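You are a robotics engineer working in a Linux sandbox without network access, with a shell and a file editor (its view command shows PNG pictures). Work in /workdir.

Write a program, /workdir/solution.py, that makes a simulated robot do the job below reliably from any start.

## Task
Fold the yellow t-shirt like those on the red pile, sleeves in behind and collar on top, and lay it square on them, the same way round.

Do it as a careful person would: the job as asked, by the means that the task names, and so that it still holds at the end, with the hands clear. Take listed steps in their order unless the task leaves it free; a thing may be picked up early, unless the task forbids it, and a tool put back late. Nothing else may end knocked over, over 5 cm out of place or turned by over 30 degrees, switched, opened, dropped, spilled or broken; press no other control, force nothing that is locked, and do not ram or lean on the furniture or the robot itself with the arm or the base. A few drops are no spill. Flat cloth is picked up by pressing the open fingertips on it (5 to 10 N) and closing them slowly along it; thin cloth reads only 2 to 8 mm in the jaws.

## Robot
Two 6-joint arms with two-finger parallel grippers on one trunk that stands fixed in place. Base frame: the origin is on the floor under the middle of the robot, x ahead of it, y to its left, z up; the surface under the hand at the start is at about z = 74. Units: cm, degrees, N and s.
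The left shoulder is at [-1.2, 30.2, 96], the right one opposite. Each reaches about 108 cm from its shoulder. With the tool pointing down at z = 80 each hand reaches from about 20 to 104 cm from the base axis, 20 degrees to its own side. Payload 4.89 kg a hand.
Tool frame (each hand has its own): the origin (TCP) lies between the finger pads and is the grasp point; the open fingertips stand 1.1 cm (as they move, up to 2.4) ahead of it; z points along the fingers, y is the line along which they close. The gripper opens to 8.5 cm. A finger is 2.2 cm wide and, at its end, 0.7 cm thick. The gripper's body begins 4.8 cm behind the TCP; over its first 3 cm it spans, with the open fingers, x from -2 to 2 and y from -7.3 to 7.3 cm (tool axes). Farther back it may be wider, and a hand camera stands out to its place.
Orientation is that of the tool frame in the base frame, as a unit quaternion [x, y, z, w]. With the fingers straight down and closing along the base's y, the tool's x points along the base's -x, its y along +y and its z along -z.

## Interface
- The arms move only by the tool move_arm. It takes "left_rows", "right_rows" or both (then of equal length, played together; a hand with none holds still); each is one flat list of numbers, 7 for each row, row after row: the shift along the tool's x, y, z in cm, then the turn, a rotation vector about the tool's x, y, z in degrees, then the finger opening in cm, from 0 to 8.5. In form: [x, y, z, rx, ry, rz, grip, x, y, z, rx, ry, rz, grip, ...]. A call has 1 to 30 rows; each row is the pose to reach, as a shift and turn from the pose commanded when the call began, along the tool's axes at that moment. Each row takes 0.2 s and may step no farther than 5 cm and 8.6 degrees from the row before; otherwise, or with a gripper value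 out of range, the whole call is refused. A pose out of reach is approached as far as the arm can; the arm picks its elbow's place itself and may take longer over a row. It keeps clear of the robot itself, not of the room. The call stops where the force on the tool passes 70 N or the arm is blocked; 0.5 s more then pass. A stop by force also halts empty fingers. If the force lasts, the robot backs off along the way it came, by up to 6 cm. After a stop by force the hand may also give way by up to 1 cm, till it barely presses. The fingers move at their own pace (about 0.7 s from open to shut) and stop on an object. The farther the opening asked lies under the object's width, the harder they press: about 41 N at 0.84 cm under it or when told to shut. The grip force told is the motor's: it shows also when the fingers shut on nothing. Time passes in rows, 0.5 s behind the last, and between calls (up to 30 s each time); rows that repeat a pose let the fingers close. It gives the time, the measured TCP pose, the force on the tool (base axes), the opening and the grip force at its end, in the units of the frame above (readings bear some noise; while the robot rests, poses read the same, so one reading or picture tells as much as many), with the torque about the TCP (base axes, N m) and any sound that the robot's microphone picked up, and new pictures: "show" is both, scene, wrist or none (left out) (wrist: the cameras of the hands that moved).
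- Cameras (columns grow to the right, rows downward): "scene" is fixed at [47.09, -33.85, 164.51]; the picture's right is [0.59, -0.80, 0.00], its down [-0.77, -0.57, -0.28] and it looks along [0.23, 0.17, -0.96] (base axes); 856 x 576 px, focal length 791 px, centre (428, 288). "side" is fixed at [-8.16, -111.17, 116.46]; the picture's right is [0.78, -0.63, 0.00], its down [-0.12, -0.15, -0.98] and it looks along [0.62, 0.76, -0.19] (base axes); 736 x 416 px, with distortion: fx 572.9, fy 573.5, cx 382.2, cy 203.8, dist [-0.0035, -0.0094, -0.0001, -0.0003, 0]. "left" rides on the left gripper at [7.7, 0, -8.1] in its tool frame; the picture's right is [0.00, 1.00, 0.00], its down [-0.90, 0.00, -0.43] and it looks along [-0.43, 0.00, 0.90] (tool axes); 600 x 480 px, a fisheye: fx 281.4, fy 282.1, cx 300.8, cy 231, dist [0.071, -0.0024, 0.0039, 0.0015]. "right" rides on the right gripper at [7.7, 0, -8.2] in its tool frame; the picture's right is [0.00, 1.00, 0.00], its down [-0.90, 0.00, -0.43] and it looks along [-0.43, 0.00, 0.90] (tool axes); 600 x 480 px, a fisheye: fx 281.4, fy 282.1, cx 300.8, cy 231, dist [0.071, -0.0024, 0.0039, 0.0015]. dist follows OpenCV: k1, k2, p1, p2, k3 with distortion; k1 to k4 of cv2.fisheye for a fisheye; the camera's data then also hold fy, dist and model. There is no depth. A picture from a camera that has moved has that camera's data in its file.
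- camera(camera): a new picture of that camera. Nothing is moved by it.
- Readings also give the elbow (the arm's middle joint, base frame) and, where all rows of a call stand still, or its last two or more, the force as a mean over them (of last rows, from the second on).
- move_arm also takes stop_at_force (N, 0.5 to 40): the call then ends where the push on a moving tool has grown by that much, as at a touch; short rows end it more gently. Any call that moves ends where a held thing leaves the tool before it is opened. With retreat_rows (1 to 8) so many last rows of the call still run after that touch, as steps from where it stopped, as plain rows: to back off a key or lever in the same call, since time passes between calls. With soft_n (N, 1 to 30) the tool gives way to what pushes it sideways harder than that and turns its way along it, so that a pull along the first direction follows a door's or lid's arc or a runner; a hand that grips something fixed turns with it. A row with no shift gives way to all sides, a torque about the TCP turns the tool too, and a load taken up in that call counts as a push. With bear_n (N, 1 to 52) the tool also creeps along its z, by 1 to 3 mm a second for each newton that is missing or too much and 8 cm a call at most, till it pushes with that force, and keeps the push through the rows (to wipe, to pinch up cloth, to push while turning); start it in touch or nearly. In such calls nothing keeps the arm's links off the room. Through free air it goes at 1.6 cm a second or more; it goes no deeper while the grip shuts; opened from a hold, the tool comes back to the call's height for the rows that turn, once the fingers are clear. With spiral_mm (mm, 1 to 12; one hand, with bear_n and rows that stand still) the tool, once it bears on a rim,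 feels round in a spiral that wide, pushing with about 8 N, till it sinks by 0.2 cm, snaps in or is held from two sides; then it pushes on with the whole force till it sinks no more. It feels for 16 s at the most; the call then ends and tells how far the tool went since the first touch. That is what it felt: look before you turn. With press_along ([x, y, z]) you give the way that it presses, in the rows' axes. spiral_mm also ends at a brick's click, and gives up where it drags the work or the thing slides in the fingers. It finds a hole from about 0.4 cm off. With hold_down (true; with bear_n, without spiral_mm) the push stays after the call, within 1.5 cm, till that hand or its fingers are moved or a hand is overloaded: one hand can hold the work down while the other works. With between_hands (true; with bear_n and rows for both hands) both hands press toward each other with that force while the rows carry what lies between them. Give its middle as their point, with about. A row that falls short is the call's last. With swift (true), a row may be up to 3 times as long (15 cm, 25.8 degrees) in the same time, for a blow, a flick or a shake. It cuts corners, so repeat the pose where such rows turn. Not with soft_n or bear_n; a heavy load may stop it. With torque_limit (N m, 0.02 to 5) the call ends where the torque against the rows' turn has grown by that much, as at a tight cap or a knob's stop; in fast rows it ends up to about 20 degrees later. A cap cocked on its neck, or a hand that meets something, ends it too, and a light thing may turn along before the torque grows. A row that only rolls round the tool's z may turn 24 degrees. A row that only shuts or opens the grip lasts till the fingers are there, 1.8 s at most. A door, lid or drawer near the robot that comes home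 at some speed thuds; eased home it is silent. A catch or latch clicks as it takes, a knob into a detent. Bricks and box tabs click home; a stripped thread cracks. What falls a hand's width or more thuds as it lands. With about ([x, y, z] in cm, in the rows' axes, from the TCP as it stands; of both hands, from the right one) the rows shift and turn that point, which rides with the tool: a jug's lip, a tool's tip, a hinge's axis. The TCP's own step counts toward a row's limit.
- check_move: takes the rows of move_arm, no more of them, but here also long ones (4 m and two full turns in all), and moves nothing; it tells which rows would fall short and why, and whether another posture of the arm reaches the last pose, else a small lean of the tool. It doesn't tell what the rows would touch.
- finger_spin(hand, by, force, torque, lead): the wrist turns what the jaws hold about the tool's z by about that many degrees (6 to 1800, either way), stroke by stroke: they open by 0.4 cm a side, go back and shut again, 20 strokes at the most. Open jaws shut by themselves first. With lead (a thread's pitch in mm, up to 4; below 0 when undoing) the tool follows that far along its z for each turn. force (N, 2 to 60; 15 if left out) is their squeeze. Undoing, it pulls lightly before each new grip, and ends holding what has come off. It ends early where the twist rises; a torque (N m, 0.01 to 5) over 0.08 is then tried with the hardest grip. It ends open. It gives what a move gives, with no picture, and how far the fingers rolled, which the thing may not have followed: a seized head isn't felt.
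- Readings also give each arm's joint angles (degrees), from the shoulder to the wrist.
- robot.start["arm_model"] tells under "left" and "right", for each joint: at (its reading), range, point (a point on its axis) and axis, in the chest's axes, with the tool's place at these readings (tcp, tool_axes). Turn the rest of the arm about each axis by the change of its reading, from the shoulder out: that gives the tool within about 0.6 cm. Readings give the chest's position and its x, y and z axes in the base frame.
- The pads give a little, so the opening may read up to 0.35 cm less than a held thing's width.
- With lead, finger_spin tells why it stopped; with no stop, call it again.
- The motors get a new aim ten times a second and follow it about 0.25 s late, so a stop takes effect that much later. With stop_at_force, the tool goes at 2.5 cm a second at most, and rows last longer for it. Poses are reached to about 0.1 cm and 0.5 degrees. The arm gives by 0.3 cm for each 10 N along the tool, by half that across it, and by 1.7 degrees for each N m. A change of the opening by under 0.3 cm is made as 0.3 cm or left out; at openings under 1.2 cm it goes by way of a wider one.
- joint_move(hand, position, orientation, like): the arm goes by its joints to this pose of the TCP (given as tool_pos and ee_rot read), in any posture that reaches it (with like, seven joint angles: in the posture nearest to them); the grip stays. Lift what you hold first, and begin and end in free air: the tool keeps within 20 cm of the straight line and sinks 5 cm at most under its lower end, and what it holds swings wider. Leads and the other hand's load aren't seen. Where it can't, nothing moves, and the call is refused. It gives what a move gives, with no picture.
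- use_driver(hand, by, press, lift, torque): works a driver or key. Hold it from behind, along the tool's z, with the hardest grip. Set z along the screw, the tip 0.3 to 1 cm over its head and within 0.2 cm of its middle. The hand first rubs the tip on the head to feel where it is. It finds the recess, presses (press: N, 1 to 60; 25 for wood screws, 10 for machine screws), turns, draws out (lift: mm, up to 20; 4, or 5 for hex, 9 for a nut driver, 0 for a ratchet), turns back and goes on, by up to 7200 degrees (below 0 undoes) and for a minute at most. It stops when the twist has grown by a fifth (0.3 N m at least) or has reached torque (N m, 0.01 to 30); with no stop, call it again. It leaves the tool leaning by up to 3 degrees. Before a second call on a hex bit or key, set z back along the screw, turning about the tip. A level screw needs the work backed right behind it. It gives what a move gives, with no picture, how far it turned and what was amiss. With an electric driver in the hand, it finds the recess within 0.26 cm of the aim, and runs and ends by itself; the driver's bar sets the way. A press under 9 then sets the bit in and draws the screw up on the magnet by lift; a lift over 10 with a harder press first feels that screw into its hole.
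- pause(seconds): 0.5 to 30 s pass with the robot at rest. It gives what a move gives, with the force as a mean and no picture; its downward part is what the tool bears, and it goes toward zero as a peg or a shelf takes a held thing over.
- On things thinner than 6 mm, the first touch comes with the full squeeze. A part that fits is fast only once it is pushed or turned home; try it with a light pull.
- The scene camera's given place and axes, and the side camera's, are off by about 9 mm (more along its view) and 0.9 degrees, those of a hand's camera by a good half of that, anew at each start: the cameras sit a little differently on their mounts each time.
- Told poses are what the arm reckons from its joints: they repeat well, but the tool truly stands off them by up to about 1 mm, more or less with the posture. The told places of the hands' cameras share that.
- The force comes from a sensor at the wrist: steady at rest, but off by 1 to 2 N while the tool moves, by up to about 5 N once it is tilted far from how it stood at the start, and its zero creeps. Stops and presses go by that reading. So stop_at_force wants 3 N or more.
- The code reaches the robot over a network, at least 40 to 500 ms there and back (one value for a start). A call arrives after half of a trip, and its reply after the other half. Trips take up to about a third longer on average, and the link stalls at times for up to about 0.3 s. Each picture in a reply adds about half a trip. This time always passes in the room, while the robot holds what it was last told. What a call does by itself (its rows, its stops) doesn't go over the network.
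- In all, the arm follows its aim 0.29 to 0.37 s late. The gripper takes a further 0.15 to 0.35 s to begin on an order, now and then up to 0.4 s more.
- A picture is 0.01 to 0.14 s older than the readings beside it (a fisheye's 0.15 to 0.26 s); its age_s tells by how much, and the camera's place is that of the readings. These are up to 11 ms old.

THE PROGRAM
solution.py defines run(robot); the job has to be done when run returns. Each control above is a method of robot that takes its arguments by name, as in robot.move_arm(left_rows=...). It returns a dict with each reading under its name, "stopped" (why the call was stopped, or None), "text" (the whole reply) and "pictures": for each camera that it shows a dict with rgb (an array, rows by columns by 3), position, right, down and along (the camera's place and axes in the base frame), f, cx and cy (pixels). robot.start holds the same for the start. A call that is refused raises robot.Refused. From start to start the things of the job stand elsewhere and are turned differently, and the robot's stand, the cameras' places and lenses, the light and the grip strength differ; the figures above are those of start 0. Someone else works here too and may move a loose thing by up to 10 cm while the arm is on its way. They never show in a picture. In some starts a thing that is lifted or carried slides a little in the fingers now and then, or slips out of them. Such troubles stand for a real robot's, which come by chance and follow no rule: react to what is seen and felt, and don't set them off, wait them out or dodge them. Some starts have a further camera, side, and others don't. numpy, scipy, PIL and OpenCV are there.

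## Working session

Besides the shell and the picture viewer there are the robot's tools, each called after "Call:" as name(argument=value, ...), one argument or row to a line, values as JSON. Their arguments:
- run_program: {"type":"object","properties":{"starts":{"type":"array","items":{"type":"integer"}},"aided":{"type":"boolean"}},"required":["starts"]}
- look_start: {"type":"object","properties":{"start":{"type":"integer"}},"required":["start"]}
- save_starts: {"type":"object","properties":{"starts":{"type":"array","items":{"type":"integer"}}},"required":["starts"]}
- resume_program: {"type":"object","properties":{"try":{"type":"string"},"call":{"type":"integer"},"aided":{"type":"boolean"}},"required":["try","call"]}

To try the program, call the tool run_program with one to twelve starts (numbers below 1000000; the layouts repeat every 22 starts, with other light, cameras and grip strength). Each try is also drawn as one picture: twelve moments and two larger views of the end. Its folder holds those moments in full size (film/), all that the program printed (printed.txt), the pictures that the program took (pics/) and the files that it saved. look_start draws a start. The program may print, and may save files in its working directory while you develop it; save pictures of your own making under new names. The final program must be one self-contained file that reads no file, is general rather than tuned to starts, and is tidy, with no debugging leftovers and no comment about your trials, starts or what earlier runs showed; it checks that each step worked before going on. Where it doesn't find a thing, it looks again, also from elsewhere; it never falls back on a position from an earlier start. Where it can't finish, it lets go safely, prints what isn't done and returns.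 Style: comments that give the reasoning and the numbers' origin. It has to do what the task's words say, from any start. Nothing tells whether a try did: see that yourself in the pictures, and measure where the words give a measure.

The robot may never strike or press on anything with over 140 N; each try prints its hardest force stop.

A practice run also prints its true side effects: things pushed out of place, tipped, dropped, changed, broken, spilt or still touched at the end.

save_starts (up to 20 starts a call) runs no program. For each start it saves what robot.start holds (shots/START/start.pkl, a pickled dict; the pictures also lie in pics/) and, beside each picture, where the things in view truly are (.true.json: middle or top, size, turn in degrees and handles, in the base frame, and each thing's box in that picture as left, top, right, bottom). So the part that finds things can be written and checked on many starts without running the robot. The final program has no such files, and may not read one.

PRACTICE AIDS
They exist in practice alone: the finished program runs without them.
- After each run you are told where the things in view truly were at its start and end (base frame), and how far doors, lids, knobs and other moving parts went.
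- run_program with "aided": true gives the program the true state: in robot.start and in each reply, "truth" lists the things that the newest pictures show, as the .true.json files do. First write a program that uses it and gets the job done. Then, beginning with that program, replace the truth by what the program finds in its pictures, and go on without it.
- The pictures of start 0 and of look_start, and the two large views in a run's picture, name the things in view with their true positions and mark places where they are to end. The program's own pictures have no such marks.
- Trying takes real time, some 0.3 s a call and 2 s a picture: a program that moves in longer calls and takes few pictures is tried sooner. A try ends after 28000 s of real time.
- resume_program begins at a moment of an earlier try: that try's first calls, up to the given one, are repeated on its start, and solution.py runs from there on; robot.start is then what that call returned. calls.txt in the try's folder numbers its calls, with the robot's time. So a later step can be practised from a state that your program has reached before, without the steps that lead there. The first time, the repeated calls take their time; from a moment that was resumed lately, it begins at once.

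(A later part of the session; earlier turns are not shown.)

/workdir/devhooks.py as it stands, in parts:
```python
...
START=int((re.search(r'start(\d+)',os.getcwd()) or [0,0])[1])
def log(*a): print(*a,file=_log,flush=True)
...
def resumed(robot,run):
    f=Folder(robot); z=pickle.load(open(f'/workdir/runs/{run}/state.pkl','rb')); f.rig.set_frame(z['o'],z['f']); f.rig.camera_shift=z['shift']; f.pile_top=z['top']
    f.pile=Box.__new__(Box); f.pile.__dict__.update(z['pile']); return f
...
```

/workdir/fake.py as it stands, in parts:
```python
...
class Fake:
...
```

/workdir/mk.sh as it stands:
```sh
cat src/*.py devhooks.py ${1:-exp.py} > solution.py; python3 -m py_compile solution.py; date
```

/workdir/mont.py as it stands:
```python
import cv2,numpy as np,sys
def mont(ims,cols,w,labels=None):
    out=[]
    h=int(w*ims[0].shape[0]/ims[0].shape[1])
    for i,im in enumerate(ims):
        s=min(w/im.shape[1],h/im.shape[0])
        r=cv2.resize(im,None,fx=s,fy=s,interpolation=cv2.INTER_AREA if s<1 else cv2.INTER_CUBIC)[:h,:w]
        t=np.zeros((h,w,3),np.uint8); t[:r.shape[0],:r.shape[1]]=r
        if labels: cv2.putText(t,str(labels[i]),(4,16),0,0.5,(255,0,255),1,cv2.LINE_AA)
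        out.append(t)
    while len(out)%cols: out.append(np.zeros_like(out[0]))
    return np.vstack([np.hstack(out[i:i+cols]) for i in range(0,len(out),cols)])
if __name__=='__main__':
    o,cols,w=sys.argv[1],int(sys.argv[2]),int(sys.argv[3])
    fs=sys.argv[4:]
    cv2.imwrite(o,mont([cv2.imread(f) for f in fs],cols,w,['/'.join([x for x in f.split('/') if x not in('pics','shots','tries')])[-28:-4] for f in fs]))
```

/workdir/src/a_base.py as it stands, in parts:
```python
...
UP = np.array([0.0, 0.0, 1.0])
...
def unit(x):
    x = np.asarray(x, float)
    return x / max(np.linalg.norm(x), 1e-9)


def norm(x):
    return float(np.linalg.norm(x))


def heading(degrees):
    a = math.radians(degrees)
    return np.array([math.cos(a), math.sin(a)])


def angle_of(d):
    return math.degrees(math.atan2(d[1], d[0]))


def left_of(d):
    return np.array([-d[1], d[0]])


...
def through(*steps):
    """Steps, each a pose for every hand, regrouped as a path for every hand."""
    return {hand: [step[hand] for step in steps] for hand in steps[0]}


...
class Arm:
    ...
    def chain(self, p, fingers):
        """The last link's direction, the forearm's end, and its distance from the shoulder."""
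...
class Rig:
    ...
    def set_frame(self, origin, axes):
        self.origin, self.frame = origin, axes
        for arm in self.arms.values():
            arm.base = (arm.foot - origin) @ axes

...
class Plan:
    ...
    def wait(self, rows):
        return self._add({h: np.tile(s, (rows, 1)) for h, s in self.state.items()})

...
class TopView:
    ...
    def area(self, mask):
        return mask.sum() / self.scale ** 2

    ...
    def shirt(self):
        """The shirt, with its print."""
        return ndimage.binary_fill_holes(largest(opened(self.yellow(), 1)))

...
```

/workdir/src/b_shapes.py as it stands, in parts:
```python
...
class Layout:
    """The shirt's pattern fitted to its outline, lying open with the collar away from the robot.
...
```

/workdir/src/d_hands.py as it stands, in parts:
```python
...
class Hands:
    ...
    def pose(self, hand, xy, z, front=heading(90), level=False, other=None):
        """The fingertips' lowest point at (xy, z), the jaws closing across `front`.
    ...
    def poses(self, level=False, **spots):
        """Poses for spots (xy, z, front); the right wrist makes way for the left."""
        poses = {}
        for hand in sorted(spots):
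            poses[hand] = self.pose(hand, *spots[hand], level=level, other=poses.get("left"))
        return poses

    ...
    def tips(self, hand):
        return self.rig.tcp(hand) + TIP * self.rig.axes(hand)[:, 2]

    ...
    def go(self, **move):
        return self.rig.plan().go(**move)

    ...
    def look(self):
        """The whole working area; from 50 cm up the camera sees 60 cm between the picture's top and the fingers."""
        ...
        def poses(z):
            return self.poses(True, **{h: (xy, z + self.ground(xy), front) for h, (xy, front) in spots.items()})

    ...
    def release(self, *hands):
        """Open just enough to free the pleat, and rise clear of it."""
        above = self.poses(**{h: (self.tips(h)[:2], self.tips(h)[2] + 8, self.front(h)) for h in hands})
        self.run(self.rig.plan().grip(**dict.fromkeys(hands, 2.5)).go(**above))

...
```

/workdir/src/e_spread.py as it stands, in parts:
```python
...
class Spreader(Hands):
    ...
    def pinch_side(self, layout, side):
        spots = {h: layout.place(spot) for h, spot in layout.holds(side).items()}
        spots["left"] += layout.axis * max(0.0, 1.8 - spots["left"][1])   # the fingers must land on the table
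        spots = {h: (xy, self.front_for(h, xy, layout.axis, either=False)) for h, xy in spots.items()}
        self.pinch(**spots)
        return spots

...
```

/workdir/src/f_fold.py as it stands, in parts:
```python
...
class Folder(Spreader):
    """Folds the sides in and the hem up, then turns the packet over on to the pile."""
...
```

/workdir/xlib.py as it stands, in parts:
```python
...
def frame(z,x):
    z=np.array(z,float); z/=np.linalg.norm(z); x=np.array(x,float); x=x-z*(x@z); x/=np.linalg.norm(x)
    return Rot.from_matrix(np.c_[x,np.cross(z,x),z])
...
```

```bash
cd /workdir; cat src/f_fold.py; cat lg.sh; cat fv.py ov.py; cat t8.py; ls runs | tail -30
```

```text
# ---------------------------------------------------------------- folding and stacking

class Folder(Spreader):
    """Folds the sides in and the hem up, then turns the packet over on to the pile."""

    OVERHANG = 6.5   # of the fold, past the table's edge: room for a finger under it
    NEAT = 2.5       # the task's allowance in size and place

    def half_widths(self):
        """At the hem and at the cuff; the hem ends underneath, and is kept narrower so that it stays hidden."""
        return {"left": self.pile.width / 2 - 1.0, "right": self.pile.width / 2 + 0.5}

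    def fold_right(self):
        self.fold_side(self.spread(), 1, self.half_widths())

    def fold_left(self):
        layout = Layout(self.look(), (-1,))
        halves = self.half_widths()
        right = {"left": layout.edge(1, 4), "right": layout.edge(1, Layout.CUFF[1])}
        log("layout", layout.origin, angle_of(layout.axis), layout.misfit, layout.sleeves, right, halves)  # DEV
        error = right["right"] - halves["right"]
        if layout.misfit > 3.5 or layout.sleeves < 20 or abs(error) > 3.2:
            raise Spoilt("the first side isn't folded straight")
        # Half of the first fold's error goes into the width, and half into the collar's place.
        self.fold_side(layout, -1, {h: 2 * halves[h] - right[h] + error / 2 for h in halves})

    def fold_side(self, layout, side, halves):
        """Carry the hem corner and the cuff over in half circles about the fold's line."""
        spots = self.pinch_side(layout, side)
        out = -side * left_of(layout.axis)
        # The pinch gathers 1 cm of the way, and the fold's roundness takes a little more.
        # With a radius under 2.2 cm the hem's narrow flap wouldn't turn over.
        radius = {h: max(2.2, (xy - layout.origin) @ out - halves[h] - 1.4) for h, (xy, _) in spots.items()}
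        log("fold", spots, radius)  # DEV

        def swung(a):
            return self.poses(**{h: (xy - out * radius[h] * (1 - math.cos(a)),
                                     min(0.9 * radius[h] + 0.5, 10) * math.sin(a) + 1.5 * a / math.pi, front)
                                 for h, (xy, front) in spots.items()})

        self.run(self.go(**through(*map(swung, np.radians(range(30, 181, 30)))), speed=18, ease=2))
        self.release("left", "right")

    def fold_half(self):
        """Draw the strip toward the robot by its hem, and fold that up over the table's edge."""
        view = self.look()
        strip = Box(view.outline(view.shirt()), heading(90))
        axis = strip.axis
        log("strip", strip.centre, angle_of(axis), strip.width, strip.length, strip.beyond(strip.ring).max(), strip.beyond(strip.ring).min())  # DEV
        show(view, [], [strip.corners()])  # DEV
        if (abs(strip.width - self.pile.width) > self.NEAT + 0.7 or abs(strip.length - Layout.COLLAR[1]) > 4
                or strip.beyond(strip.ring).max() > 3 or axis[1] < 0.93):
            raise Spoilt("the sides aren't folded to the pile's width")
        spots = {}
        for hand, side in (("left", -1), ("right", 1)):
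            inward = side * left_of(axis)
            corner = strip.ring[np.argmax(strip.ring @ (-inward - axis))]
            # The near finger lands just outside the hem, as a stub left hanging would curl under.
            spots[hand] = (corner + 2.0 * inward + max(1.4, self.PINCH / 2 + 0.8 - corner[1]) * axis, inward)
        self.pinch(**spots)
        collar, length = strip.point(0, 1), self.pile.length
        # The pinch draws the strip 1 cm along, and the fold's roundness takes up 1.7 cm.
        pull = collar[1] / axis[1] - length + self.OVERHANG - 1.0
        radius = {h: (collar - xy) @ axis - length - 1.7 for h, (xy, _) in spots.items()}
        log("half", spots, pull, radius)  # DEV

        def swung(a, pull=pull):
            return self.poses(**{h: (xy + axis * (radius[h] * (1 - math.cos(a)) - pull),
                                     0.85 * radius[h] * math.sin(a) + 4.5 - 1.5 * a / math.pi, front)
                                 for h, (xy, front) in spots.items()})

        self.run(self.go(**through(swung(0, 3), swung(0)), speed=18, ease=2))
        self.run(self.go(**through(*map(swung, np.radians(range(30, 181, 30)))), speed=20, ease=2))
        self.release("left", "right")

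    def jaws(self, xy, z, axis, tilt, front):
        """The right hand leaning along an axis with one finger above the other; less, if the arm has no room."""
        def leaned(t):
            return self.arms["right"].pose(at(xy, z) - TIP * leaning(t, axis), leaning(t, axis), front)

        return self.first_with_room("right", map(leaned, np.arange(tilt, -30, -2)))

    def stack(self):
        """Clamp the packet's overhanging fold, hang it, turn it round, and lay it on the pile collar first."""
        self.run(self.go(left=self.pose("left", (30, -48), 34), right=self.pose("right", (45, 15), 30), grip=OPEN, ease=2))
        self.measure_pile(self.pile.centre)
        view = self.look_for_packet()
        packet = Box(view.outline(view.shirt()), heading(90))
        axis, side = packet.axis, left_of(packet.axis)
        edge = near_edge(view, packet.centre[0])
        # The fingertips stop 0.7 cm short of the table's edge.
        spot = packet.centre + axis * (edge - 0.7 - packet.centre[1]) / axis[1]
        depth, hang = (spot - packet.point(0, -1)) @ axis, (packet.point(0, 1) - spot) @ axis
        log("packet", packet.centre, angle_of(axis), packet.width, packet.length, packet.beyond(packet.ring).max(), "edge", edge, depth, hang)  # DEV
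        show(view, [spot], [packet.corners()])  # DEV
        if max(abs(packet.width - self.pile.width), abs(packet.length - self.pile.length)) > self.NEAT + 0.7 or depth < 2:
            raise Spoilt("the packet isn't folded to the pile's size")

        # The overhang droops, so the jaws come up to it from below.
        self.run(self.go(right=[self.jaws(spot - 13 * axis, 20, axis, 35, side),
                                self.jaws(spot - 12 * axis, -2.0, axis, 73, side)], ease=2)
                 .go(right=self.jaws(spot, 0.4, axis, 73, side), speed=12).wait(1))
        self.run(self.rig.plan().grip(right=0.0), look=True)
        if not self.holds("right"):
            self.run(self.go(right=self.jaws(spot - 12 * axis, -2.0, axis, 73, side), grip=OPEN))
            raise Trouble("the jaws missed the packet")
        self.run(self.go(right=[self.jaws(spot + 0.8 * hang * (1 - math.cos(a)) * axis, (hang + 5) * math.sin(a), axis, tilt, side)
                                for a, tilt in zip(np.radians([20, 45, 70, 90]), (62, 42, 18, 0))], speed=18, ease=3))
        self.lay_on_pile(hang, packet.length)

    def look_for_packet(self):
        self.look_at((26, 10), 36)
        view = self.view("right", (30, 10), (34, 26), 1.5, 8.0)
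        return view

    def lay_on_pile(self, hang, length):
        pile, top = self.pile, self.pile_top

        def above(run, z, tilt):
            """`run` is the way still to go toward the robot."""
            return self.jaws(pile.centre + pile.axis * (length / 2 - hang + run), top + z, pile.axis, tilt, -left_of(pile.axis))

        hover = above(hang + 3, hang + 4, 0)
        halfway = self.pose("right", (self.tips("right")[:2] + hover[:2]) / 2, top + hang + 5)
        self.run(self.go(right=[halfway, hover], ease=6).wait(2), look=True)
        before = pile.centre
        pile.follow(self.view("right", pile.centre, 28, top - 1, 4.0))
        if norm(pile.centre - before) > 0:
            self.run(self.go(right=above(hang + 3, hang + 4, 0), ease=6).wait(1))
        # Leaning the hand by over 50 degrees would bring its knuckles down on the pile.
        path = [above(run * (hang + 3), 1.5 + z * hang, tilt)
                for run, z, tilt in ((0.82, 0.84, 10), (0.55, 0.62, 26), (0.27, 0.33, 42), (0, 0, 50))]
        self.run(self.go(right=path, speed=14, ease=2))
        depth = length - hang
        self.run(self.rig.plan().grip(right=3.0).go(right=[above(-depth - 1, 3, 44), above(-depth - 3, 12, 20)], speed=12))

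    def inspect(self):
        pile = self.pile
        self.look_at(pile.centre + (0, 6), self.pile_top + 26)
        view = self.view("right", pile.centre, 24, self.pile_top + 1.2, 10.0)
        shirt = Box(view.outline(view.shirt()), pile.axis)
        show(view, [], [pile.corners(), shirt.corners()])  # DEV
        edges = np.array([pile.beyond(shirt.point(*side)) for side in ((-1, 0), (1, 0), (0, -1), (0, 1))])
        log("final", edges, shirt.width - pile.width, shirt.length - pile.length, angle_of(shirt.axis) - angle_of(pile.axis))  # DEV
        print("final", edges, round(shirt.width - pile.width, 1), round(shirt.length - pile.length, 1))  # DEV

    def do_job(self):
        """Each step first looks whether the one before it worked; after a mishap it is tried again."""
        steps = [self.fold_right, self.fold_left, self.fold_half, self.stack, self.inspect]
        done = 0
        for _ in range(TRIES):
            try:
                for step in steps[done:]:
                    step()
                    done += 1
                return
            except Lost:
                raise
            except Trouble as trouble:
                print("again:", trouble)
                log("TROUBLE", trouble)  # DEV
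                done = 0 if isinstance(trouble, Spoilt) else done
                self.let_go()
        raise Lost("too many steps went wrong")
# compact log: lg.sh RUN [from-line-regex]
sed -E -e 's/ rt[0-9]+ rows[0-9]+//' -e 's/F \[[^]]*\]//g' -e 's/np.float64//g' -e 's/array//g' -e 's/([0-9]\.[0-9])[0-9]{3,}/\1/g' -e 's/ +/ /g' -e 's/\[ /[/g' -e 's/tilt/t/g' -e 's/roll/r/g' runs/$1/log.txt | cut -c1-${2:-170}
"""fv.py run: montage of last pictures"""
import sys,glob,cv2
from mont import mont
ims=[];lab=[]
for a in sys.argv[2:]:
    for f in sorted(glob.glob('runs/'+a)):
        ims.append(cv2.imread(f)); lab.append(f[5:].replace('_start','s').replace('pics/','').replace('film/',''))
c=int(sys.argv[1]); cv2.imwrite('v/a.png',mont(ims,c,min(856,1680//c),lab))
"""ov.py COLS RUN:i,j,k ... : chosen overhead (z>125) pictures, negative indices allowed"""
from dev import *
import sys
ims=[];lab=[]; cols=int(sys.argv[1]); w=min(700,1680//cols); lo,hi=(-2,-6),(62,58)
for a in sys.argv[2:]:
    run,idx=a.split(':')
    fs=[x for x in sorted(glob.glob(f'runs/{run}/pics/*_right.json')) if 128<json.load(open(x))['position'][2]<137]
    for i in idx.split(','):
        try: p=os.path.basename(fs[int(i)])[:-5]
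        except IndexError: continue
        ims.append(draw(runview(run,p,lo,hi,0.3,w/(hi[0]-lo[0])),g=10)); lab.append(run.replace('_start','s')+' '+p[:3])
cv2.imwrite('v/a.png',mont(ims,min(cols,len(ims)),w,lab))
from fake import *
import time
TRIES=1
r=Fake(12); f=Folder(r); r.rig=f.rig
z=np.load('runs/007_start12/frame.npz'); f.rig.set_frame(z['o'],z['f'])
v=runview('009_start12',None,scale=5)
f.view=lambda *a,**k:v
m=v.pile(); f.pile=Box(v.outline(m),heading(90)); print(f.pile.centre,f.pile.width,f.pile.length)
f.look(); L=Layout(v)
print('pinch'); f.pinch(right=(np.array([22,11.]),heading(200)))
print('trail'); tip,l=f.trail(); f.pinch(left=(np.array([28,10.]),heading(70)))
print('third'); f.third_corner(54.5); f.pinch(right=(np.array([37,15.]),heading(10)))
print('lay'); t=time.process_time(); f.lay_out(); print(time.process_time()-t)
f.look()
print('side'); t=time.process_time(); f.fold_side(L,1,f.half_widths()); print(time.process_time()-t); f.look(); f.fold_side(L,-1,f.half_widths())
print('letgo'); f.pinch(left=(np.array([28,10.]),heading(70))); f.let_go()
fs=[x for x in sorted(glob.glob(f'runs/011_start12/pics/*_right.json')) if json.load(open(x))['position'][2]>125]
v=runview('011_start12',os.path.basename(fs[-2])[:-5],scale=5); f.pile.width=20.5; f.pile.length=23.5
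print('half'); f.fold_half()
fs=[x for x in sorted(glob.glob(f'runs/014_start12/pics/*_right.json')) if json.load(open(x))['position'][2]>125]
v=runview('014_start12',os.path.basename(fs[-1])[:-5],scale=5); f.measure_pile=lambda xy:None
print('stack'); f.stack()
006_start2
006_start3
006_start4
006_start5
006_start6
006_start7
006_start8
006_start9
007_start0
007_start12
007_start23
008_start12
009_start12
010_start12
011_start12
012_start12
013_start12
014_start12
015_start12
016_start12
017_start12
018_start12
019_start12
020_start25
020_start27
020_start32
021_start25
022_start25
023_start25
024_start25
```

```bash
cd /workdir; ls runs/024_start25 runs/024_start25/pics runs/024_start25/film; sh lg.sh 024_start25; python3 ov.py 3 024_start25:-1 022_start25:-1 020_start25:0,1,2,3; cat dev.py
```

```text
runs/024_start25:
calls.txt
film
film.png
frame.npz
log.txt
pics
printed.txt
solution.py
state.pkl
top01.png

runs/024_start25/film:
00_83s.png
01_83s.png
02_89s.png
03_89s.png
04_89s.png
05_94s.png
06_94s.png
07_101s.png
08_101s.png
09_101s.png
10_105s.png
11_105s.png

runs/024_start25/pics:
039_left.json
039_left.png
039_right.json
039_right.png
044_left.json
044_left.png
044_right.json
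044_right.png
t94.0 l [52. 15. 46.5] t53 r18 w0.24 r [53.9 50.4 51.6] t20 r-8 w0.28 
 SHORT right [54.3 49.1 54.9] [54.2 49.6 53.8] left joints allow a turn about the tool's z of: [190.0, -40.0] | right joints allow a turn about the tool's z of: [160.0, -
 truth [53.2 12.8 15.9] [52.2 14.6 45.9] [54. 50.4 52.4] [48.5 42.8 1.3] [53.6 56.3 25.2] 0.16 127.5
t99.0 l [12. 5.1 2.8] t17 r-15 w0.24 r [5.1 39.7 3.3] t27 r-41 w0.28 
 truth [37.6 6.7 0.3] [11.9 4.3 2.6] [5.3 39.8 4. ] [46.2 38.2 0.7] [27.3 50. 0.8] 0.81 79.1
t101.0 l [12.1 5.1 11.1] t18 r-17 w2.52 r [5.2 39.7 11.7] t26 r-48 w2.48 
 truth [37.6 6.7 0.3] [12. 3.8 0.8] [2.2 37.8 0.9] [46.2 38.2 0.7] [27.3 50. 0.7] 0.84 77.1
t104.5 l [36. -26.1 26. ] t0 r-2 w8.52 r [34.9 25.8 50.1] t3 r-34 w8.52 
 truth [37.6 6.7 0.3] [12. 3.8 0.8] [2.2 37.8 0.9] [46.2 38.2 0.7] [27.3 50. 0.7] 0.84 77.2
layout [26.7 3.8] 90.0 2.7 22.5 False 1539.68
import glob,os,json,pickle,numpy as np,cv2
def source(): return ''.join(open(f).read() for f in sorted(glob.glob('/workdir/src/*.py')))
exec(compile(source(),'main','exec'),globals())
def shot(i): return pickle.load(open(f'/workdir/shots/{i}/start.pkl','rb'))
def loadcam(png):
    c=json.load(open(png[:-4]+'.json')); c['rgb']=cv2.imread(png)[...,::-1].copy(); return c
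def save(f,rgb): cv2.imwrite(f,np.ascontiguousarray(rgb[...,::-1]))
from mont import mont
def things(i):
    ts={}
    for f in glob.glob(f'/workdir/shots/{i%22}/pics/*.true.json'):
        t=json.load(open(f)); t=t if isinstance(t,list) else t['things']
        for x in t:
            if x['name'] not in ts or x['centre'][2]>ts[x['name']]['centre'][2]: ts[x['name']]=x
    return ts
np.set_printoptions(precision=2,suppress=True,linewidth=200)
def runview(run,pic,low=(-4,-8),high=(100,62),z=0.3,scale=10):
    fr=np.load(f'/workdir/runs/{run}/frame.npz')
    if pic is None: f=sorted(glob.glob(f'/workdir/runs/{run}/pics/*_right.png'))[-1]
    else: f=f'/workdir/runs/{run}/pics/{pic}.png'
    return TopView(Picture(loadcam(f),fr['o'],fr['f']),low,high,z,scale)
def draw(v,marks=(),lines=(),g=5):
    im=v.rgb.copy()
    for x in range(-10,110,g):
        for y in range(-10,70,g): cv2.circle(im,tuple(v.cells((x,y)).astype(int)),2 if x%10==0 and y%10==0 else 1,(255,255,255),-1)
    for m in marks: cv2.circle(im,tuple(v.cells(m).astype(int)),3,(255,0,255),1)
    for l in lines: cv2.polylines(im,[v.cells(l).astype(np.int32)],True,(0,0,255),1,cv2.LINE_AA)
    im=np.ascontiguousarray(im[::-1,:,::-1])
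    for x in range(0,110,10):
        cv2.putText(im,str(x),(int(v.cells((x,0))[0])-6,im.shape[0]-3),0,0.35,(255,255,0),1)
        cv2.putText(im,str(x),(2,im.shape[0]-int(v.cells((0,x))[1])+3),0,0.35,(255,255,0),1)
    return im
log=print
def checked(*a): pass
def show(*a,**k): pass
def note(rig,s,p): print('  ',round(rig.now['time_s'],1),*[np.r_[rig.tcp(h)+TIP*rig.axes(h)[:,2],rig.axes(h)[:,2],rig.pose(h)[6]] for h in rig.arms])
```

View /workdir/v/a.png

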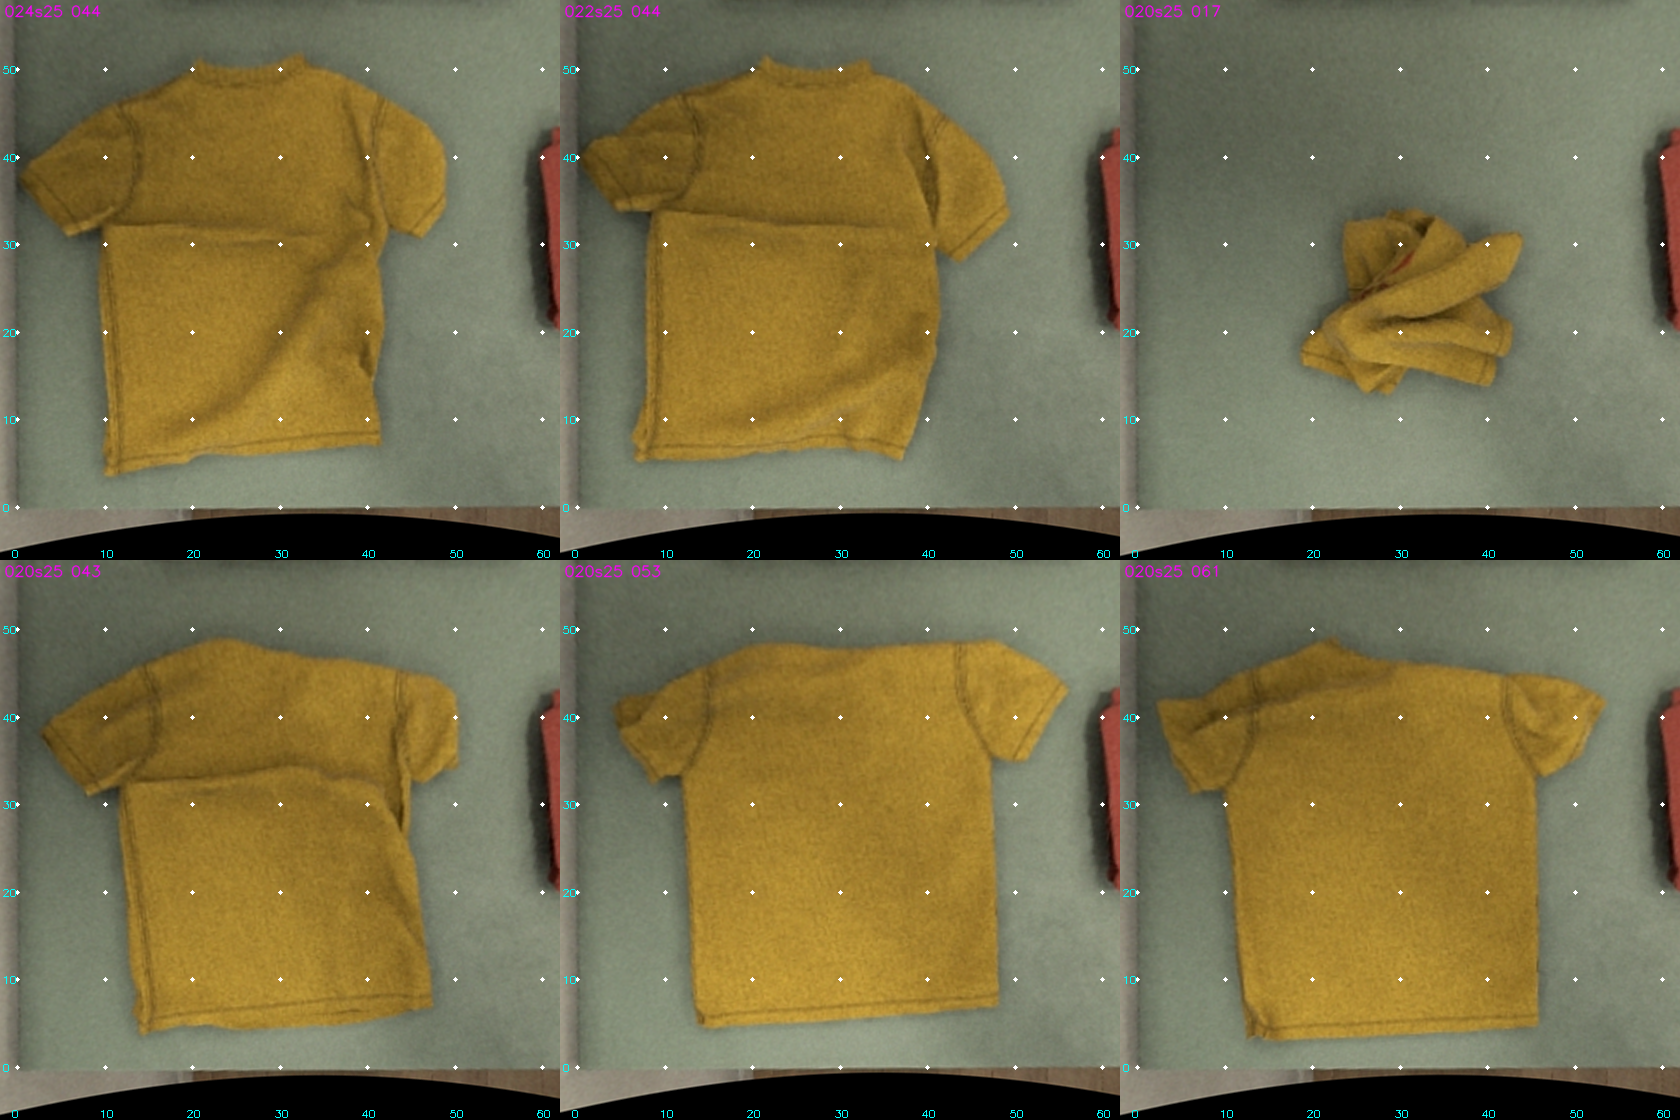

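```bash
cd /workdir; python3 fv.py 3 '024_start25/film/0[357]*' '024_start25/pics/039*png'
```

```text
(no output)
```

View /workdir/v/a.png

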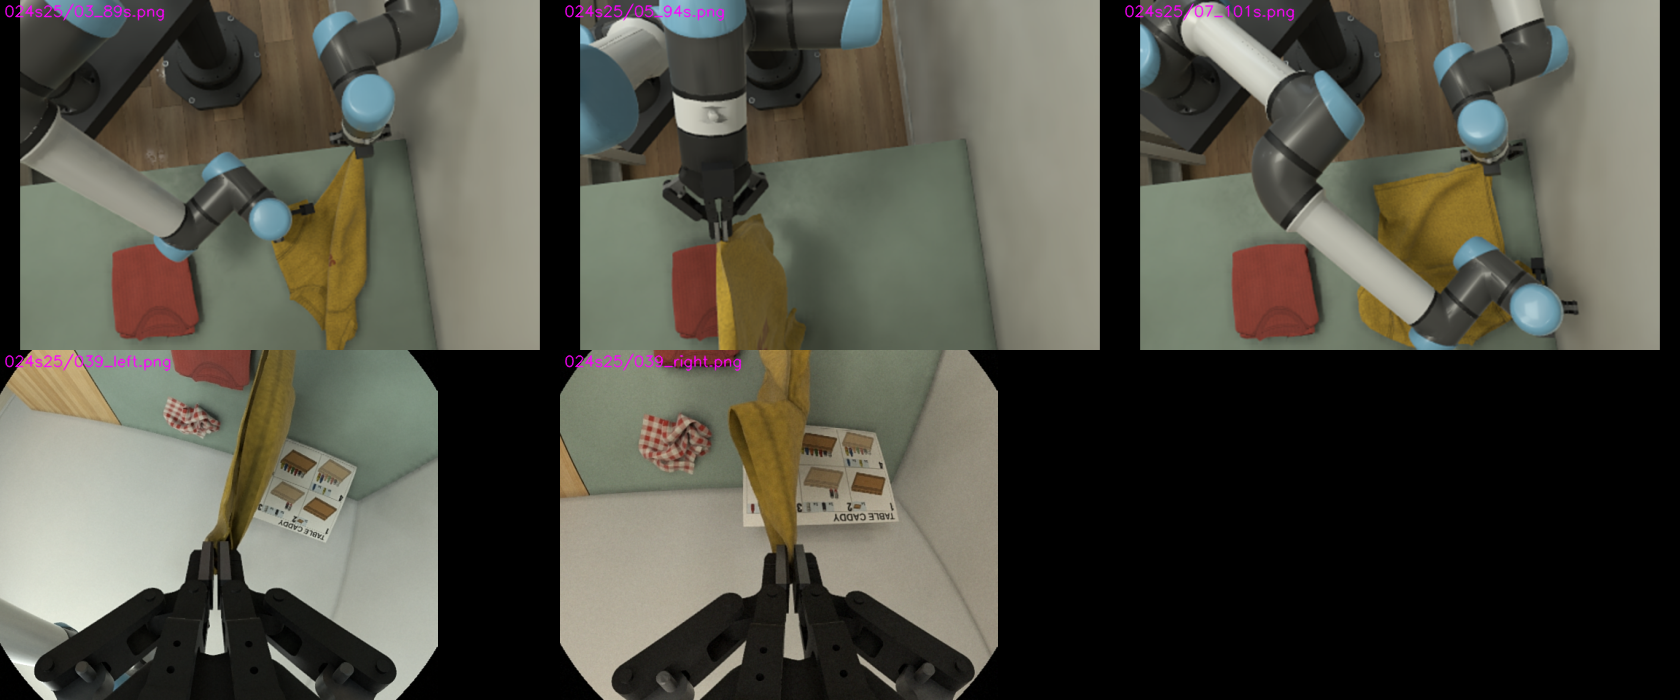

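```bash
cd /workdir; cat > exp.py <<'E'
TRIES=2
def lay(f,phi=5,v0=14,v1=5,u1=12,span=35.5,prof=((0.1,0.88),(0.42,0.52),(0.68,0.22),(0.86,0.07)),u0=60,turn=0):
    p=math.radians(phi)
    Lh=40.3*math.cos(p)+34*math.sin(p); Lc=50*math.cos(p); d=Lc-Lh
    gap=math.sqrt(span**2-d**2)
    def both(s,zf,z0=2.5):
        u=u0+(u1-u0)*s; v=v0+(v1-v0)*s
        w=heading(90+turn*s)
        c=np.array([u,v])+gap*w+left_of(w)*d*s+np.array([2*(1-s),0])
        return f.poses(left=((u,v),z0+zf*Lh),right=(c,z0+zf*Lc,heading(95)))
    mid=(f.tips('left')[0]+u0)/2-4
    f.run(f.go(**through(f.poses(left=((mid,7),28),right=((mid+3,38),34,heading(60))),both(0.15,1.08),both(0,1.03)),ease=5).wait(2))
    f.run(f.go(**through(*[both(*x) for x in prof],both(1,0)),ease=3))
    f.release('left','right')
    view=f.look(); layout=Layout(view)
    log("layout", layout.origin, angle_of(layout.axis), layout.misfit, layout.sleeves, layout.face_up, view.area(view.shirt()))
    return layout
def run(robot):
    f=resumed(robot,f'020_start{START}')
    try:
        L=lay(f)
        f.pinch_side(L,1 if L.face_up else -1)
        lay(f)
    except Trouble as e: print(e); log(e)
E
sh mk.sh; grep -c . runs/020_start32/calls.txt; sed -n 20,30p runs/020_start32/calls.txt | cut -c1-150
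```

```text
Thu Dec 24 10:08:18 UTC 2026
46
20 69.9 s move_arm
21 74.1 s move_arm
22 77.1 s move_arm
23 82.5 s move_arm
24 87.8 s move_arm
25 91.1 s move_arm
26 96.3 s move_arm
27 98.4 s move_arm
28 102.0 s move_arm
29 107.7 s move_arm
30 111.1 s move_arm
```

Call:
resume_program(
  try="020_start25",
  call=23,
  aided=true,
)

```text
start 25: the program ran to its end; ended at 94 s after 1 calls; force stops 0; side effects: tee is still touched; picture: runs/025_start25/film.png
truly, at the start (base frame, cm): yellow t-shirt middle [76.5, -38.4, 76.6], its own corners (two of the hem, then the upper outer ends) [[70.5, -38.6, 74.6], [74.6, -35.2, 74.2], [76.2, -41.9, 74.1], [81.6, -24.7, 74.7]], the middle of its top edge [81.6, -36.3, 74.2], 20% lying open; folded red t-shirt middle [54.9, -69.7, 77.1], turned -135.0 degrees; folded red t-shirt middle [55.0, -70.9, 75.0], turned -138.0 degrees
truly, at the end (base frame, cm): yellow t-shirt middle [65.1, -65.3, 104.4], its own corners (two of the hem, then the upper outer ends) [[49.1, -48.5, 91.8], [51.2, -48.5, 121.9], [74.6, -76.2, 128.3], [70.5, -68.9, 77.3]], the middle of its top edge [78.1, -79.9, 101.0], 14% lying open
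an arm fell short of its aim
```

Call:
resume_program(
  try="020_start32",
  call=23,
  aided=true,
)

```text
start 32: the program ran to its end; ended at 89 s after 2 calls; force stops 0; side effects: tee is still touched; picture: runs/026_start32/film.png
truly, at the start (base frame, cm): yellow t-shirt middle [80.7, -33.9, 76.6], its own corners (two of the hem, then the upper outer ends) [[76.5, -29.6, 74.6], [81.9, -30.3, 74.2], [77.9, -36.0, 74.1], [94.2, -28.4, 74.7]], the middle of its top edge [85.7, -36.2, 74.2], 21% lying open; folded red t-shirt middle [53.1, -63.3, 77.1], turned -165.0 degrees; folded red t-shirt middle [53.0, -64.1, 75.0], turned -168.0 degrees
truly, at the end (base frame, cm): yellow t-shirt middle [64.8, -65.0, 103.9], its own corners (two of the hem, then the upper outer ends) [[47.0, -48.1, 89.2], [49.3, -47.8, 120.0], [73.7, -75.5, 128.2], [69.4, -70.0, 76.5]], the middle of its top edge [78.8, -78.7, 101.1], 12% lying open
an arm fell short of its aim
```

```bash
cd /workdir; cat runs/025_start25/log.txt | cut -c1-700; cat runs/026_start32/log.txt | cut -c1-700; python3 fv.py 2 '025_start25/film/11*' '026_start32/film/11*'
```

```text
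t94.1 rt42 rows26 l [57.  13.4 48.6] tilt57 roll26 w0.24 F [-4.7 -2.4  1.1] r [60.2 49.1 53.6] tilt15 roll-3 w0.28 F [-0.4  0.3  0.2] 
   SHORT left [59.3 12.  49.1] [56.4 11.5 49.9] left hand out of reach, approached as far as the arm can: row 22 (row 22: the arm would meet the other arm; short by 1.5 cm and 2.0 degrees) | left joints allow a turn about the tool's z of: [10.0, 0.0] | right joints allow a turn about the tool's z of: [170.0, -170.0]
   SHORT right [62.2 48.3 56.4] [60.5 48.5 55.9] left hand out of reach, approached as far as the arm can: row 22 (row 22: the arm would meet the other arm; short by 1.5 cm and 2.0 degrees) | left joints allow a turn about the tool's z of: [10.0, 0.0] | right joints allow a turn about the tool's z of: [170.0, -170.0]
   truth [59.9 11.4 18.1] [57.3 13.1 47.9] [60.3 49.2 54.4] [57.9 41.   3.6] [60.4 54.3 27.1] 0.15 129.5
an arm fell short of its aim
t87.8 rt208 rows26 l [57.7 13.5 48.4] tilt55 roll25 w0.32 F [ 0.8 -0.  -1.3] r [60.2 48.8 53.9] tilt15 roll-3 w0.32 F [-0.  -0.6 -0.8] 
   SHORT left [59.3 12.1 49.1] [57.1 11.7 49.8] left hand out of reach, approached as far as the arm can: row 22 (row 22: the arm would meet the other arm; short by 1.0 cm and 1.0 degrees) | left joints allow a turn about the tool's z of: [80.0, 0.0] | right joints allow a turn about the tool's z of: [170.0, -170.0]
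   SHORT right [62.2 48.3 56.4] [60.4 48.2 56.2] left hand out of reach, approached as far as the arm can: row 22 (row 22: the arm would meet the other arm; short by 1.0 cm and 1.0 degrees) | left joints allow a turn about the tool's z of: [80.0, 0.0] | right joints allow a turn about the tool's z of: [170.0, -170.0]
   truth [60.5  9.8 16.5] [58.  12.3 47.2] [60.1 49.  54.6] [61.3 42.2  3. ] [60.7 54.8 27.4] 0.13 129.9
t88.8 rt212 rows21 l [57.2 13.4 47.3] tilt53 roll24 w0.32 F [ 0.6  0.6 -0.8] r [60.  48.7 53.5] tilt15 roll-3 w0.32 F [ 0.4 -0.2 -0.8] 
   SHORT left [12.7  4.7  5.1] [56.6 11.6 48.7] right hand out of reach, approached as far as the arm can: row 1 (row 1: the arm would meet the other arm; short by 1.0 cm and 1.0 degrees) | left joints allow a turn about the tool's z of: [80.0, 0.0] | right joints allow a turn about the tool's z of: [170.0, -170.0]
   SHORT right [ 6.1 39.3  5.1] [60.2 48.1 55.8] right hand out of reach, approached as far as the arm can: row 1 (row 1: the arm would meet the other arm; short by 1.0 cm and 1.0 degrees) | left joints allow a turn about the tool's z of: [80.0, 0.0] | right joints allow a turn about the tool's z of: [170.0, -170.0]
   truth [59.6 10.8 15.2] [57.6 12.2 46. ] [59.9 49.  54.2] [58.7 42.4  2.5] [58.5 55.  27.1] 0.12 129.5
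an arm fell short of its aim
```

View /workdir/v/a.png

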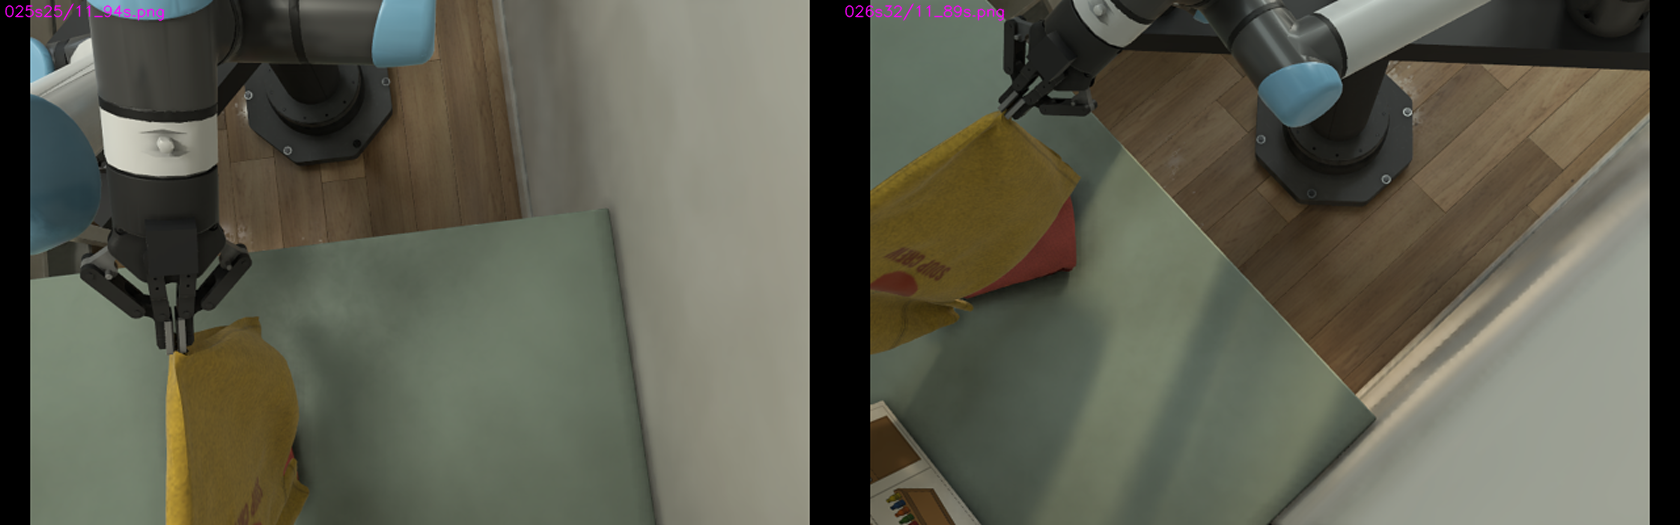

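```bash
cd /workdir; cat fake.py | head -50; ls runs | grep 006_; cat > t12.py <<'E'
from fake import *
def links(arm,pose):
    p,z=pose[:3],unit(pose[3:6]); link,end,d=arm.chain(p,z); wrist=p-z*arm.hand
    e=unit(end-arm.base); a=(arm.upper**2-arm.fore**2+d*d)/(2*d); h=math.sqrt(max(arm.upper**2-a*a,0))
    elbow=arm.base+a*e+h*unit(UP-e*e[2])
    return [elbow,end,wrist-link*arm.link,wrist,p]
def gaps(f,P):
    A=links(f.arms['left'],P['left']); B=links(f.arms['right'],P['right'])
    return np.array([[np.linalg.norm(np.linspace(A[i],A[i+1],20)[:,None]-np.linspace(B[j],B[j+1],20)[None],axis=2).min() for j in range(4)] for i in range(4)])
def make(s):
    import os
    r=Fake(s); f=Folder(r); r.rig=f.rig
    for d in (f'020_start{s}',f'006_start{s}',f'007_start{s}'):
        if os.path.exists(f'runs/{d}/frame.npz'):
            z=np.load(f'runs/{d}/frame.npz'); f.rig.set_frame(z['o'],z['f']); return f
if __name__=='__main__':
  for s,(l,r) in ((3,((57,13.4,47.7),(60.2,49.1,53.3))),(10,((57.7,13.5,47.5),(60.2,48.8,53.6)))):
    f=make(s); P=f.poses(left=(l[:2],l[2]),right=(r[:2],r[2],heading(95))); print(gaps(f,P)); print(np.array(links(f.arms['left'],P['left'])),np.array(links(f.arms['right'],P['right'])),f.arms['right'].base)
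  for s in range(12):
    f=make(s)
    if f is None: continue
    o=[]
    for l,r in (((52,15,47),(54,49,54)),((50,14,47),(60,48,54)),((47,13,35),(53,47.5,42)),((37,1,42),(46,53,42))):
        P=f.poses(left=(l[:2],l[2]),right=(r[:2],r[2],heading(95))); o+=[gaps(f,P).min(),math.degrees(math.acos(-P['left'][5]))]
    print(s,f.arms['left'].base,f.arms['right'].base,np.array(o).round(0))
E
python3 t12.py
```

```text
"""kinematic dry run: replays rows, no pictures"""
from dev import *
class Fake:
    Refused=RuntimeError
    def __init__(s,i=0):
        s.start=shot(i); s.now={k:v for k,v in s.start.items()}; s.t=0; s.rig=None
    def move_arm(s,**a):
        now=dict(s.now); n=0
        for h in('left','right'):
            if h+'_rows' in a:
                rows=np.array(a[h+'_rows']).reshape(-1,7); n=len(rows); assert n<=30
                p=np.array(now[h+'_tool_pos']); R=Rotation.from_quat(now[h+'_ee_rot'])
                P=p+R.apply(rows[:,:3]); Q=R*Rotation.from_rotvec(rows[:,3:6],degrees=True)
                if s.rig:
                    rg=s.rig; sp=min(rg.arms[h].spare((x-rg.origin)@rg.frame,q.as_matrix()[:,2]@rg.frame) for x,q in zip(P,Q))
                    if sp<0.5: print('   !! reach',h,round(sp,1))
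                now[h+'_tool_pos']=list(P[-1]); now[h+'_ee_rot']=list(Q[-1].as_quat()); now[h+'_grip_width']=max(rows[-1,6],0.3)
        s.t+=n*0.2+0.7; now['time_s']=s.t; now['stopped']=None; s.now=now; return now
006_start0
006_start1
006_start10
006_start11
006_start2
006_start3
006_start4
006_start5
006_start6
006_start7
006_start8
006_start9
[[47.16 55.85 55.85 62.96]
 [35.32 52.33 52.33 60.73]
 [33.43 44.08 44.08 53.18]
 [26.6  35.07 35.07 37.52]]
[[ 30.75 -48.82  47.37]
 [ 36.24 -11.01  56.18]
 [ 49.5  -12.94  56.18]
 [ 50.35  -7.07  64.23]
 [ 56.4   11.55  50.  ]] [[81.67  1.65 56.44]
 [77.05 34.86 76.74]
 [63.78 33.01 76.74]
 [62.45 42.59 79.28]
 [60.4  48.51 55.9 ]] [ 85.1  -23.03  22.  ]
[[46.56 56.28 56.28 63.08]
 [34.7  52.9  52.9  61.  ]
 [32.47 44.74 44.74 53.77]
 [26.38 35.17 35.17 37.27]]
[[ 31.35 -49.51  47.82]
 [ 36.81 -11.29  54.56]
 [ 50.07 -13.18  54.56]
 [ 50.85  -7.73  62.91]
 [ 57.08  11.58  49.73]] [[81.64  0.95 57.35]
 [77.03 34.53 77.04]
 [63.77 32.71 77.04]
 [62.45 42.29 79.58]
 [60.4  48.21 56.2 ]] [ 84.85 -22.43  22.  ]
0 [ 27.61 -82.02  22.  ] [ 86.29 -21.91  22.  ] [30. 51. 34. 48. 33. 33. 40. 15.]
1 [ 27.17 -82.48  21.98] [ 85.28 -21.82  21.98] [29. 54. 34. 48. 33. 33. 40. 15.]
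2 [ 32.03 -83.67  22.  ] [ 90.29 -23.16  22.  ] [32. 54. 36. 51. 35. 33. 43. 15.]
3 [ 25.84 -82.56  22.  ] [ 85.1  -23.03  22.  ] [29. 54. 33. 51. 33. 33. 40. 15.]
4 [ 26.01 -82.76  21.98] [ 85.36 -23.31  21.98] [29. 54. 33. 51. 33. 33. 40. 15.]
5 [ 24.81 -82.06  22.  ] [ 84.21 -22.66  22.  ] [28. 54. 33. 51. 33. 33. 39. 15.]
6 [ 26.88 -82.46  22.01] [ 85.53 -22.32  22.01] [30. 54. 34. 48. 33. 33. 40. 15.]
7 [ 25.24 -82.23  21.98] [ 84.62 -22.81  21.98] [29. 54. 33. 51. 33. 33. 39. 15.]
8 [ 25.11 -82.96  22.02] [ 84.36 -23.42  22.02] [29. 57. 33. 51. 33. 36. 40. 15.]
9 [ 30.47 -87.77  22.  ] [ 89.64 -28.14  22.  ] [30. 69. 34. 63. 36. 45. 41. 24.]
10 [ 26.58 -82.93  22.  ] [ 84.85 -22.43  22.  ] [30. 54. 33. 51. 33. 33. 40. 15.]
11 [ 26.23 -81.9   21.99] [ 84.85 -21.74  21.99] [29. 51. 33. 48. 32. 33. 40. 15.]
```

```bash
cd /workdir; cat > exp.py <<'E'
TRIES=2
KEYS=[((50,14,47),(60,48,54)),((47,13,35),(53,47.5,42)),((36,10,21),(38,45,27)),((24,7,9),(22,42,12)),((17,6,4),(12,41,5)),((12,5,2.5),(5,40,2.5))]
def lay(f,keys=KEYS):
    def both(l,r): return f.poses(left=(l[:2],l[2]),right=(r[:2],r[2],heading(95)))
    mid=(f.tips('left')[0]+50)/2-2
    f.run(f.go(**through(f.poses(left=((mid,7),28),right=((mid+6,38),34,heading(60))),both((44,12,49),(50,46.5,57)),both(*keys[0])),ease=5).wait(2))
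    f.run(f.go(**through(*[both(*x) for x in keys[1:]]),ease=3))
    f.release('left','right')
    view=f.look(); layout=Layout(view)
    log("layout", layout.origin, angle_of(layout.axis), layout.misfit, layout.sleeves, layout.face_up, view.area(view.shirt()))
    return layout
def run(robot):
    f=resumed(robot,f'020_start{START}')
    try:
        L=lay(f)
        f.pinch_side(L,1 if L.face_up else -1)
        lay(f)
    except Trouble as e: print(e); log(e)
E
sh mk.sh
```

```text
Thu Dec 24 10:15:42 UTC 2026
```

Call:
resume_program(
  try="020_start25",
  call=23,
  aided=true,
)

```text
start 25: the program ran to its end; ended at 133 s after 9 calls; force stops 0; side effects: none; picture: runs/027_start25/film.png
truly, at the start (base frame, cm): yellow t-shirt middle [76.5, -38.4, 76.6], its own corners (two of the hem, then the upper outer ends) [[70.5, -38.6, 74.6], [74.6, -35.2, 74.2], [76.2, -41.9, 74.1], [81.6, -24.7, 74.7]], the middle of its top edge [81.6, -36.3, 74.2], 20% lying open; folded red t-shirt middle [54.9, -69.7, 77.1], turned -135.0 degrees; folded red t-shirt middle [55.0, -70.9, 75.0], turned -138.0 degrees
truly, at the end (base frame, cm): yellow t-shirt middle [82.9, -36.5, 74.4], its own corners (two of the hem, then the upper outer ends) [[55.8, -28.1, 74.2], [78.6, -7.6, 75.2], [108.1, -28.5, 74.3], [71.3, -59.7, 74.1]], the middle of its top edge [96.3, -52.6, 74.2], 92% lying open
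```

Call:
resume_program(
  try="020_start32",
  call=23,
  aided=true,
)

```text
start 32: the program ran to its end; ended at 128 s after 9 calls; force stops 0; side effects: none; picture: runs/028_start32/film.png
truly, at the start (base frame, cm): yellow t-shirt middle [80.7, -33.9, 76.6], its own corners (two of the hem, then the upper outer ends) [[76.5, -29.6, 74.6], [81.9, -30.3, 74.2], [77.9, -36.0, 74.1], [94.2, -28.4, 74.7]], the middle of its top edge [85.7, -36.2, 74.2], 21% lying open; folded red t-shirt middle [53.1, -63.3, 77.1], turned -165.0 degrees; folded red t-shirt middle [53.0, -64.1, 75.0], turned -168.0 degrees
truly, at the end (base frame, cm): yellow t-shirt middle [81.8, -36.6, 74.4], its own corners (two of the hem, then the upper outer ends) [[53.3, -29.2, 74.2], [76.4, -7.3, 75.0], [107.4, -27.2, 75.0], [71.4, -63.7, 74.4]], the middle of its top edge [96.1, -52.5, 74.2], 96% lying open
```

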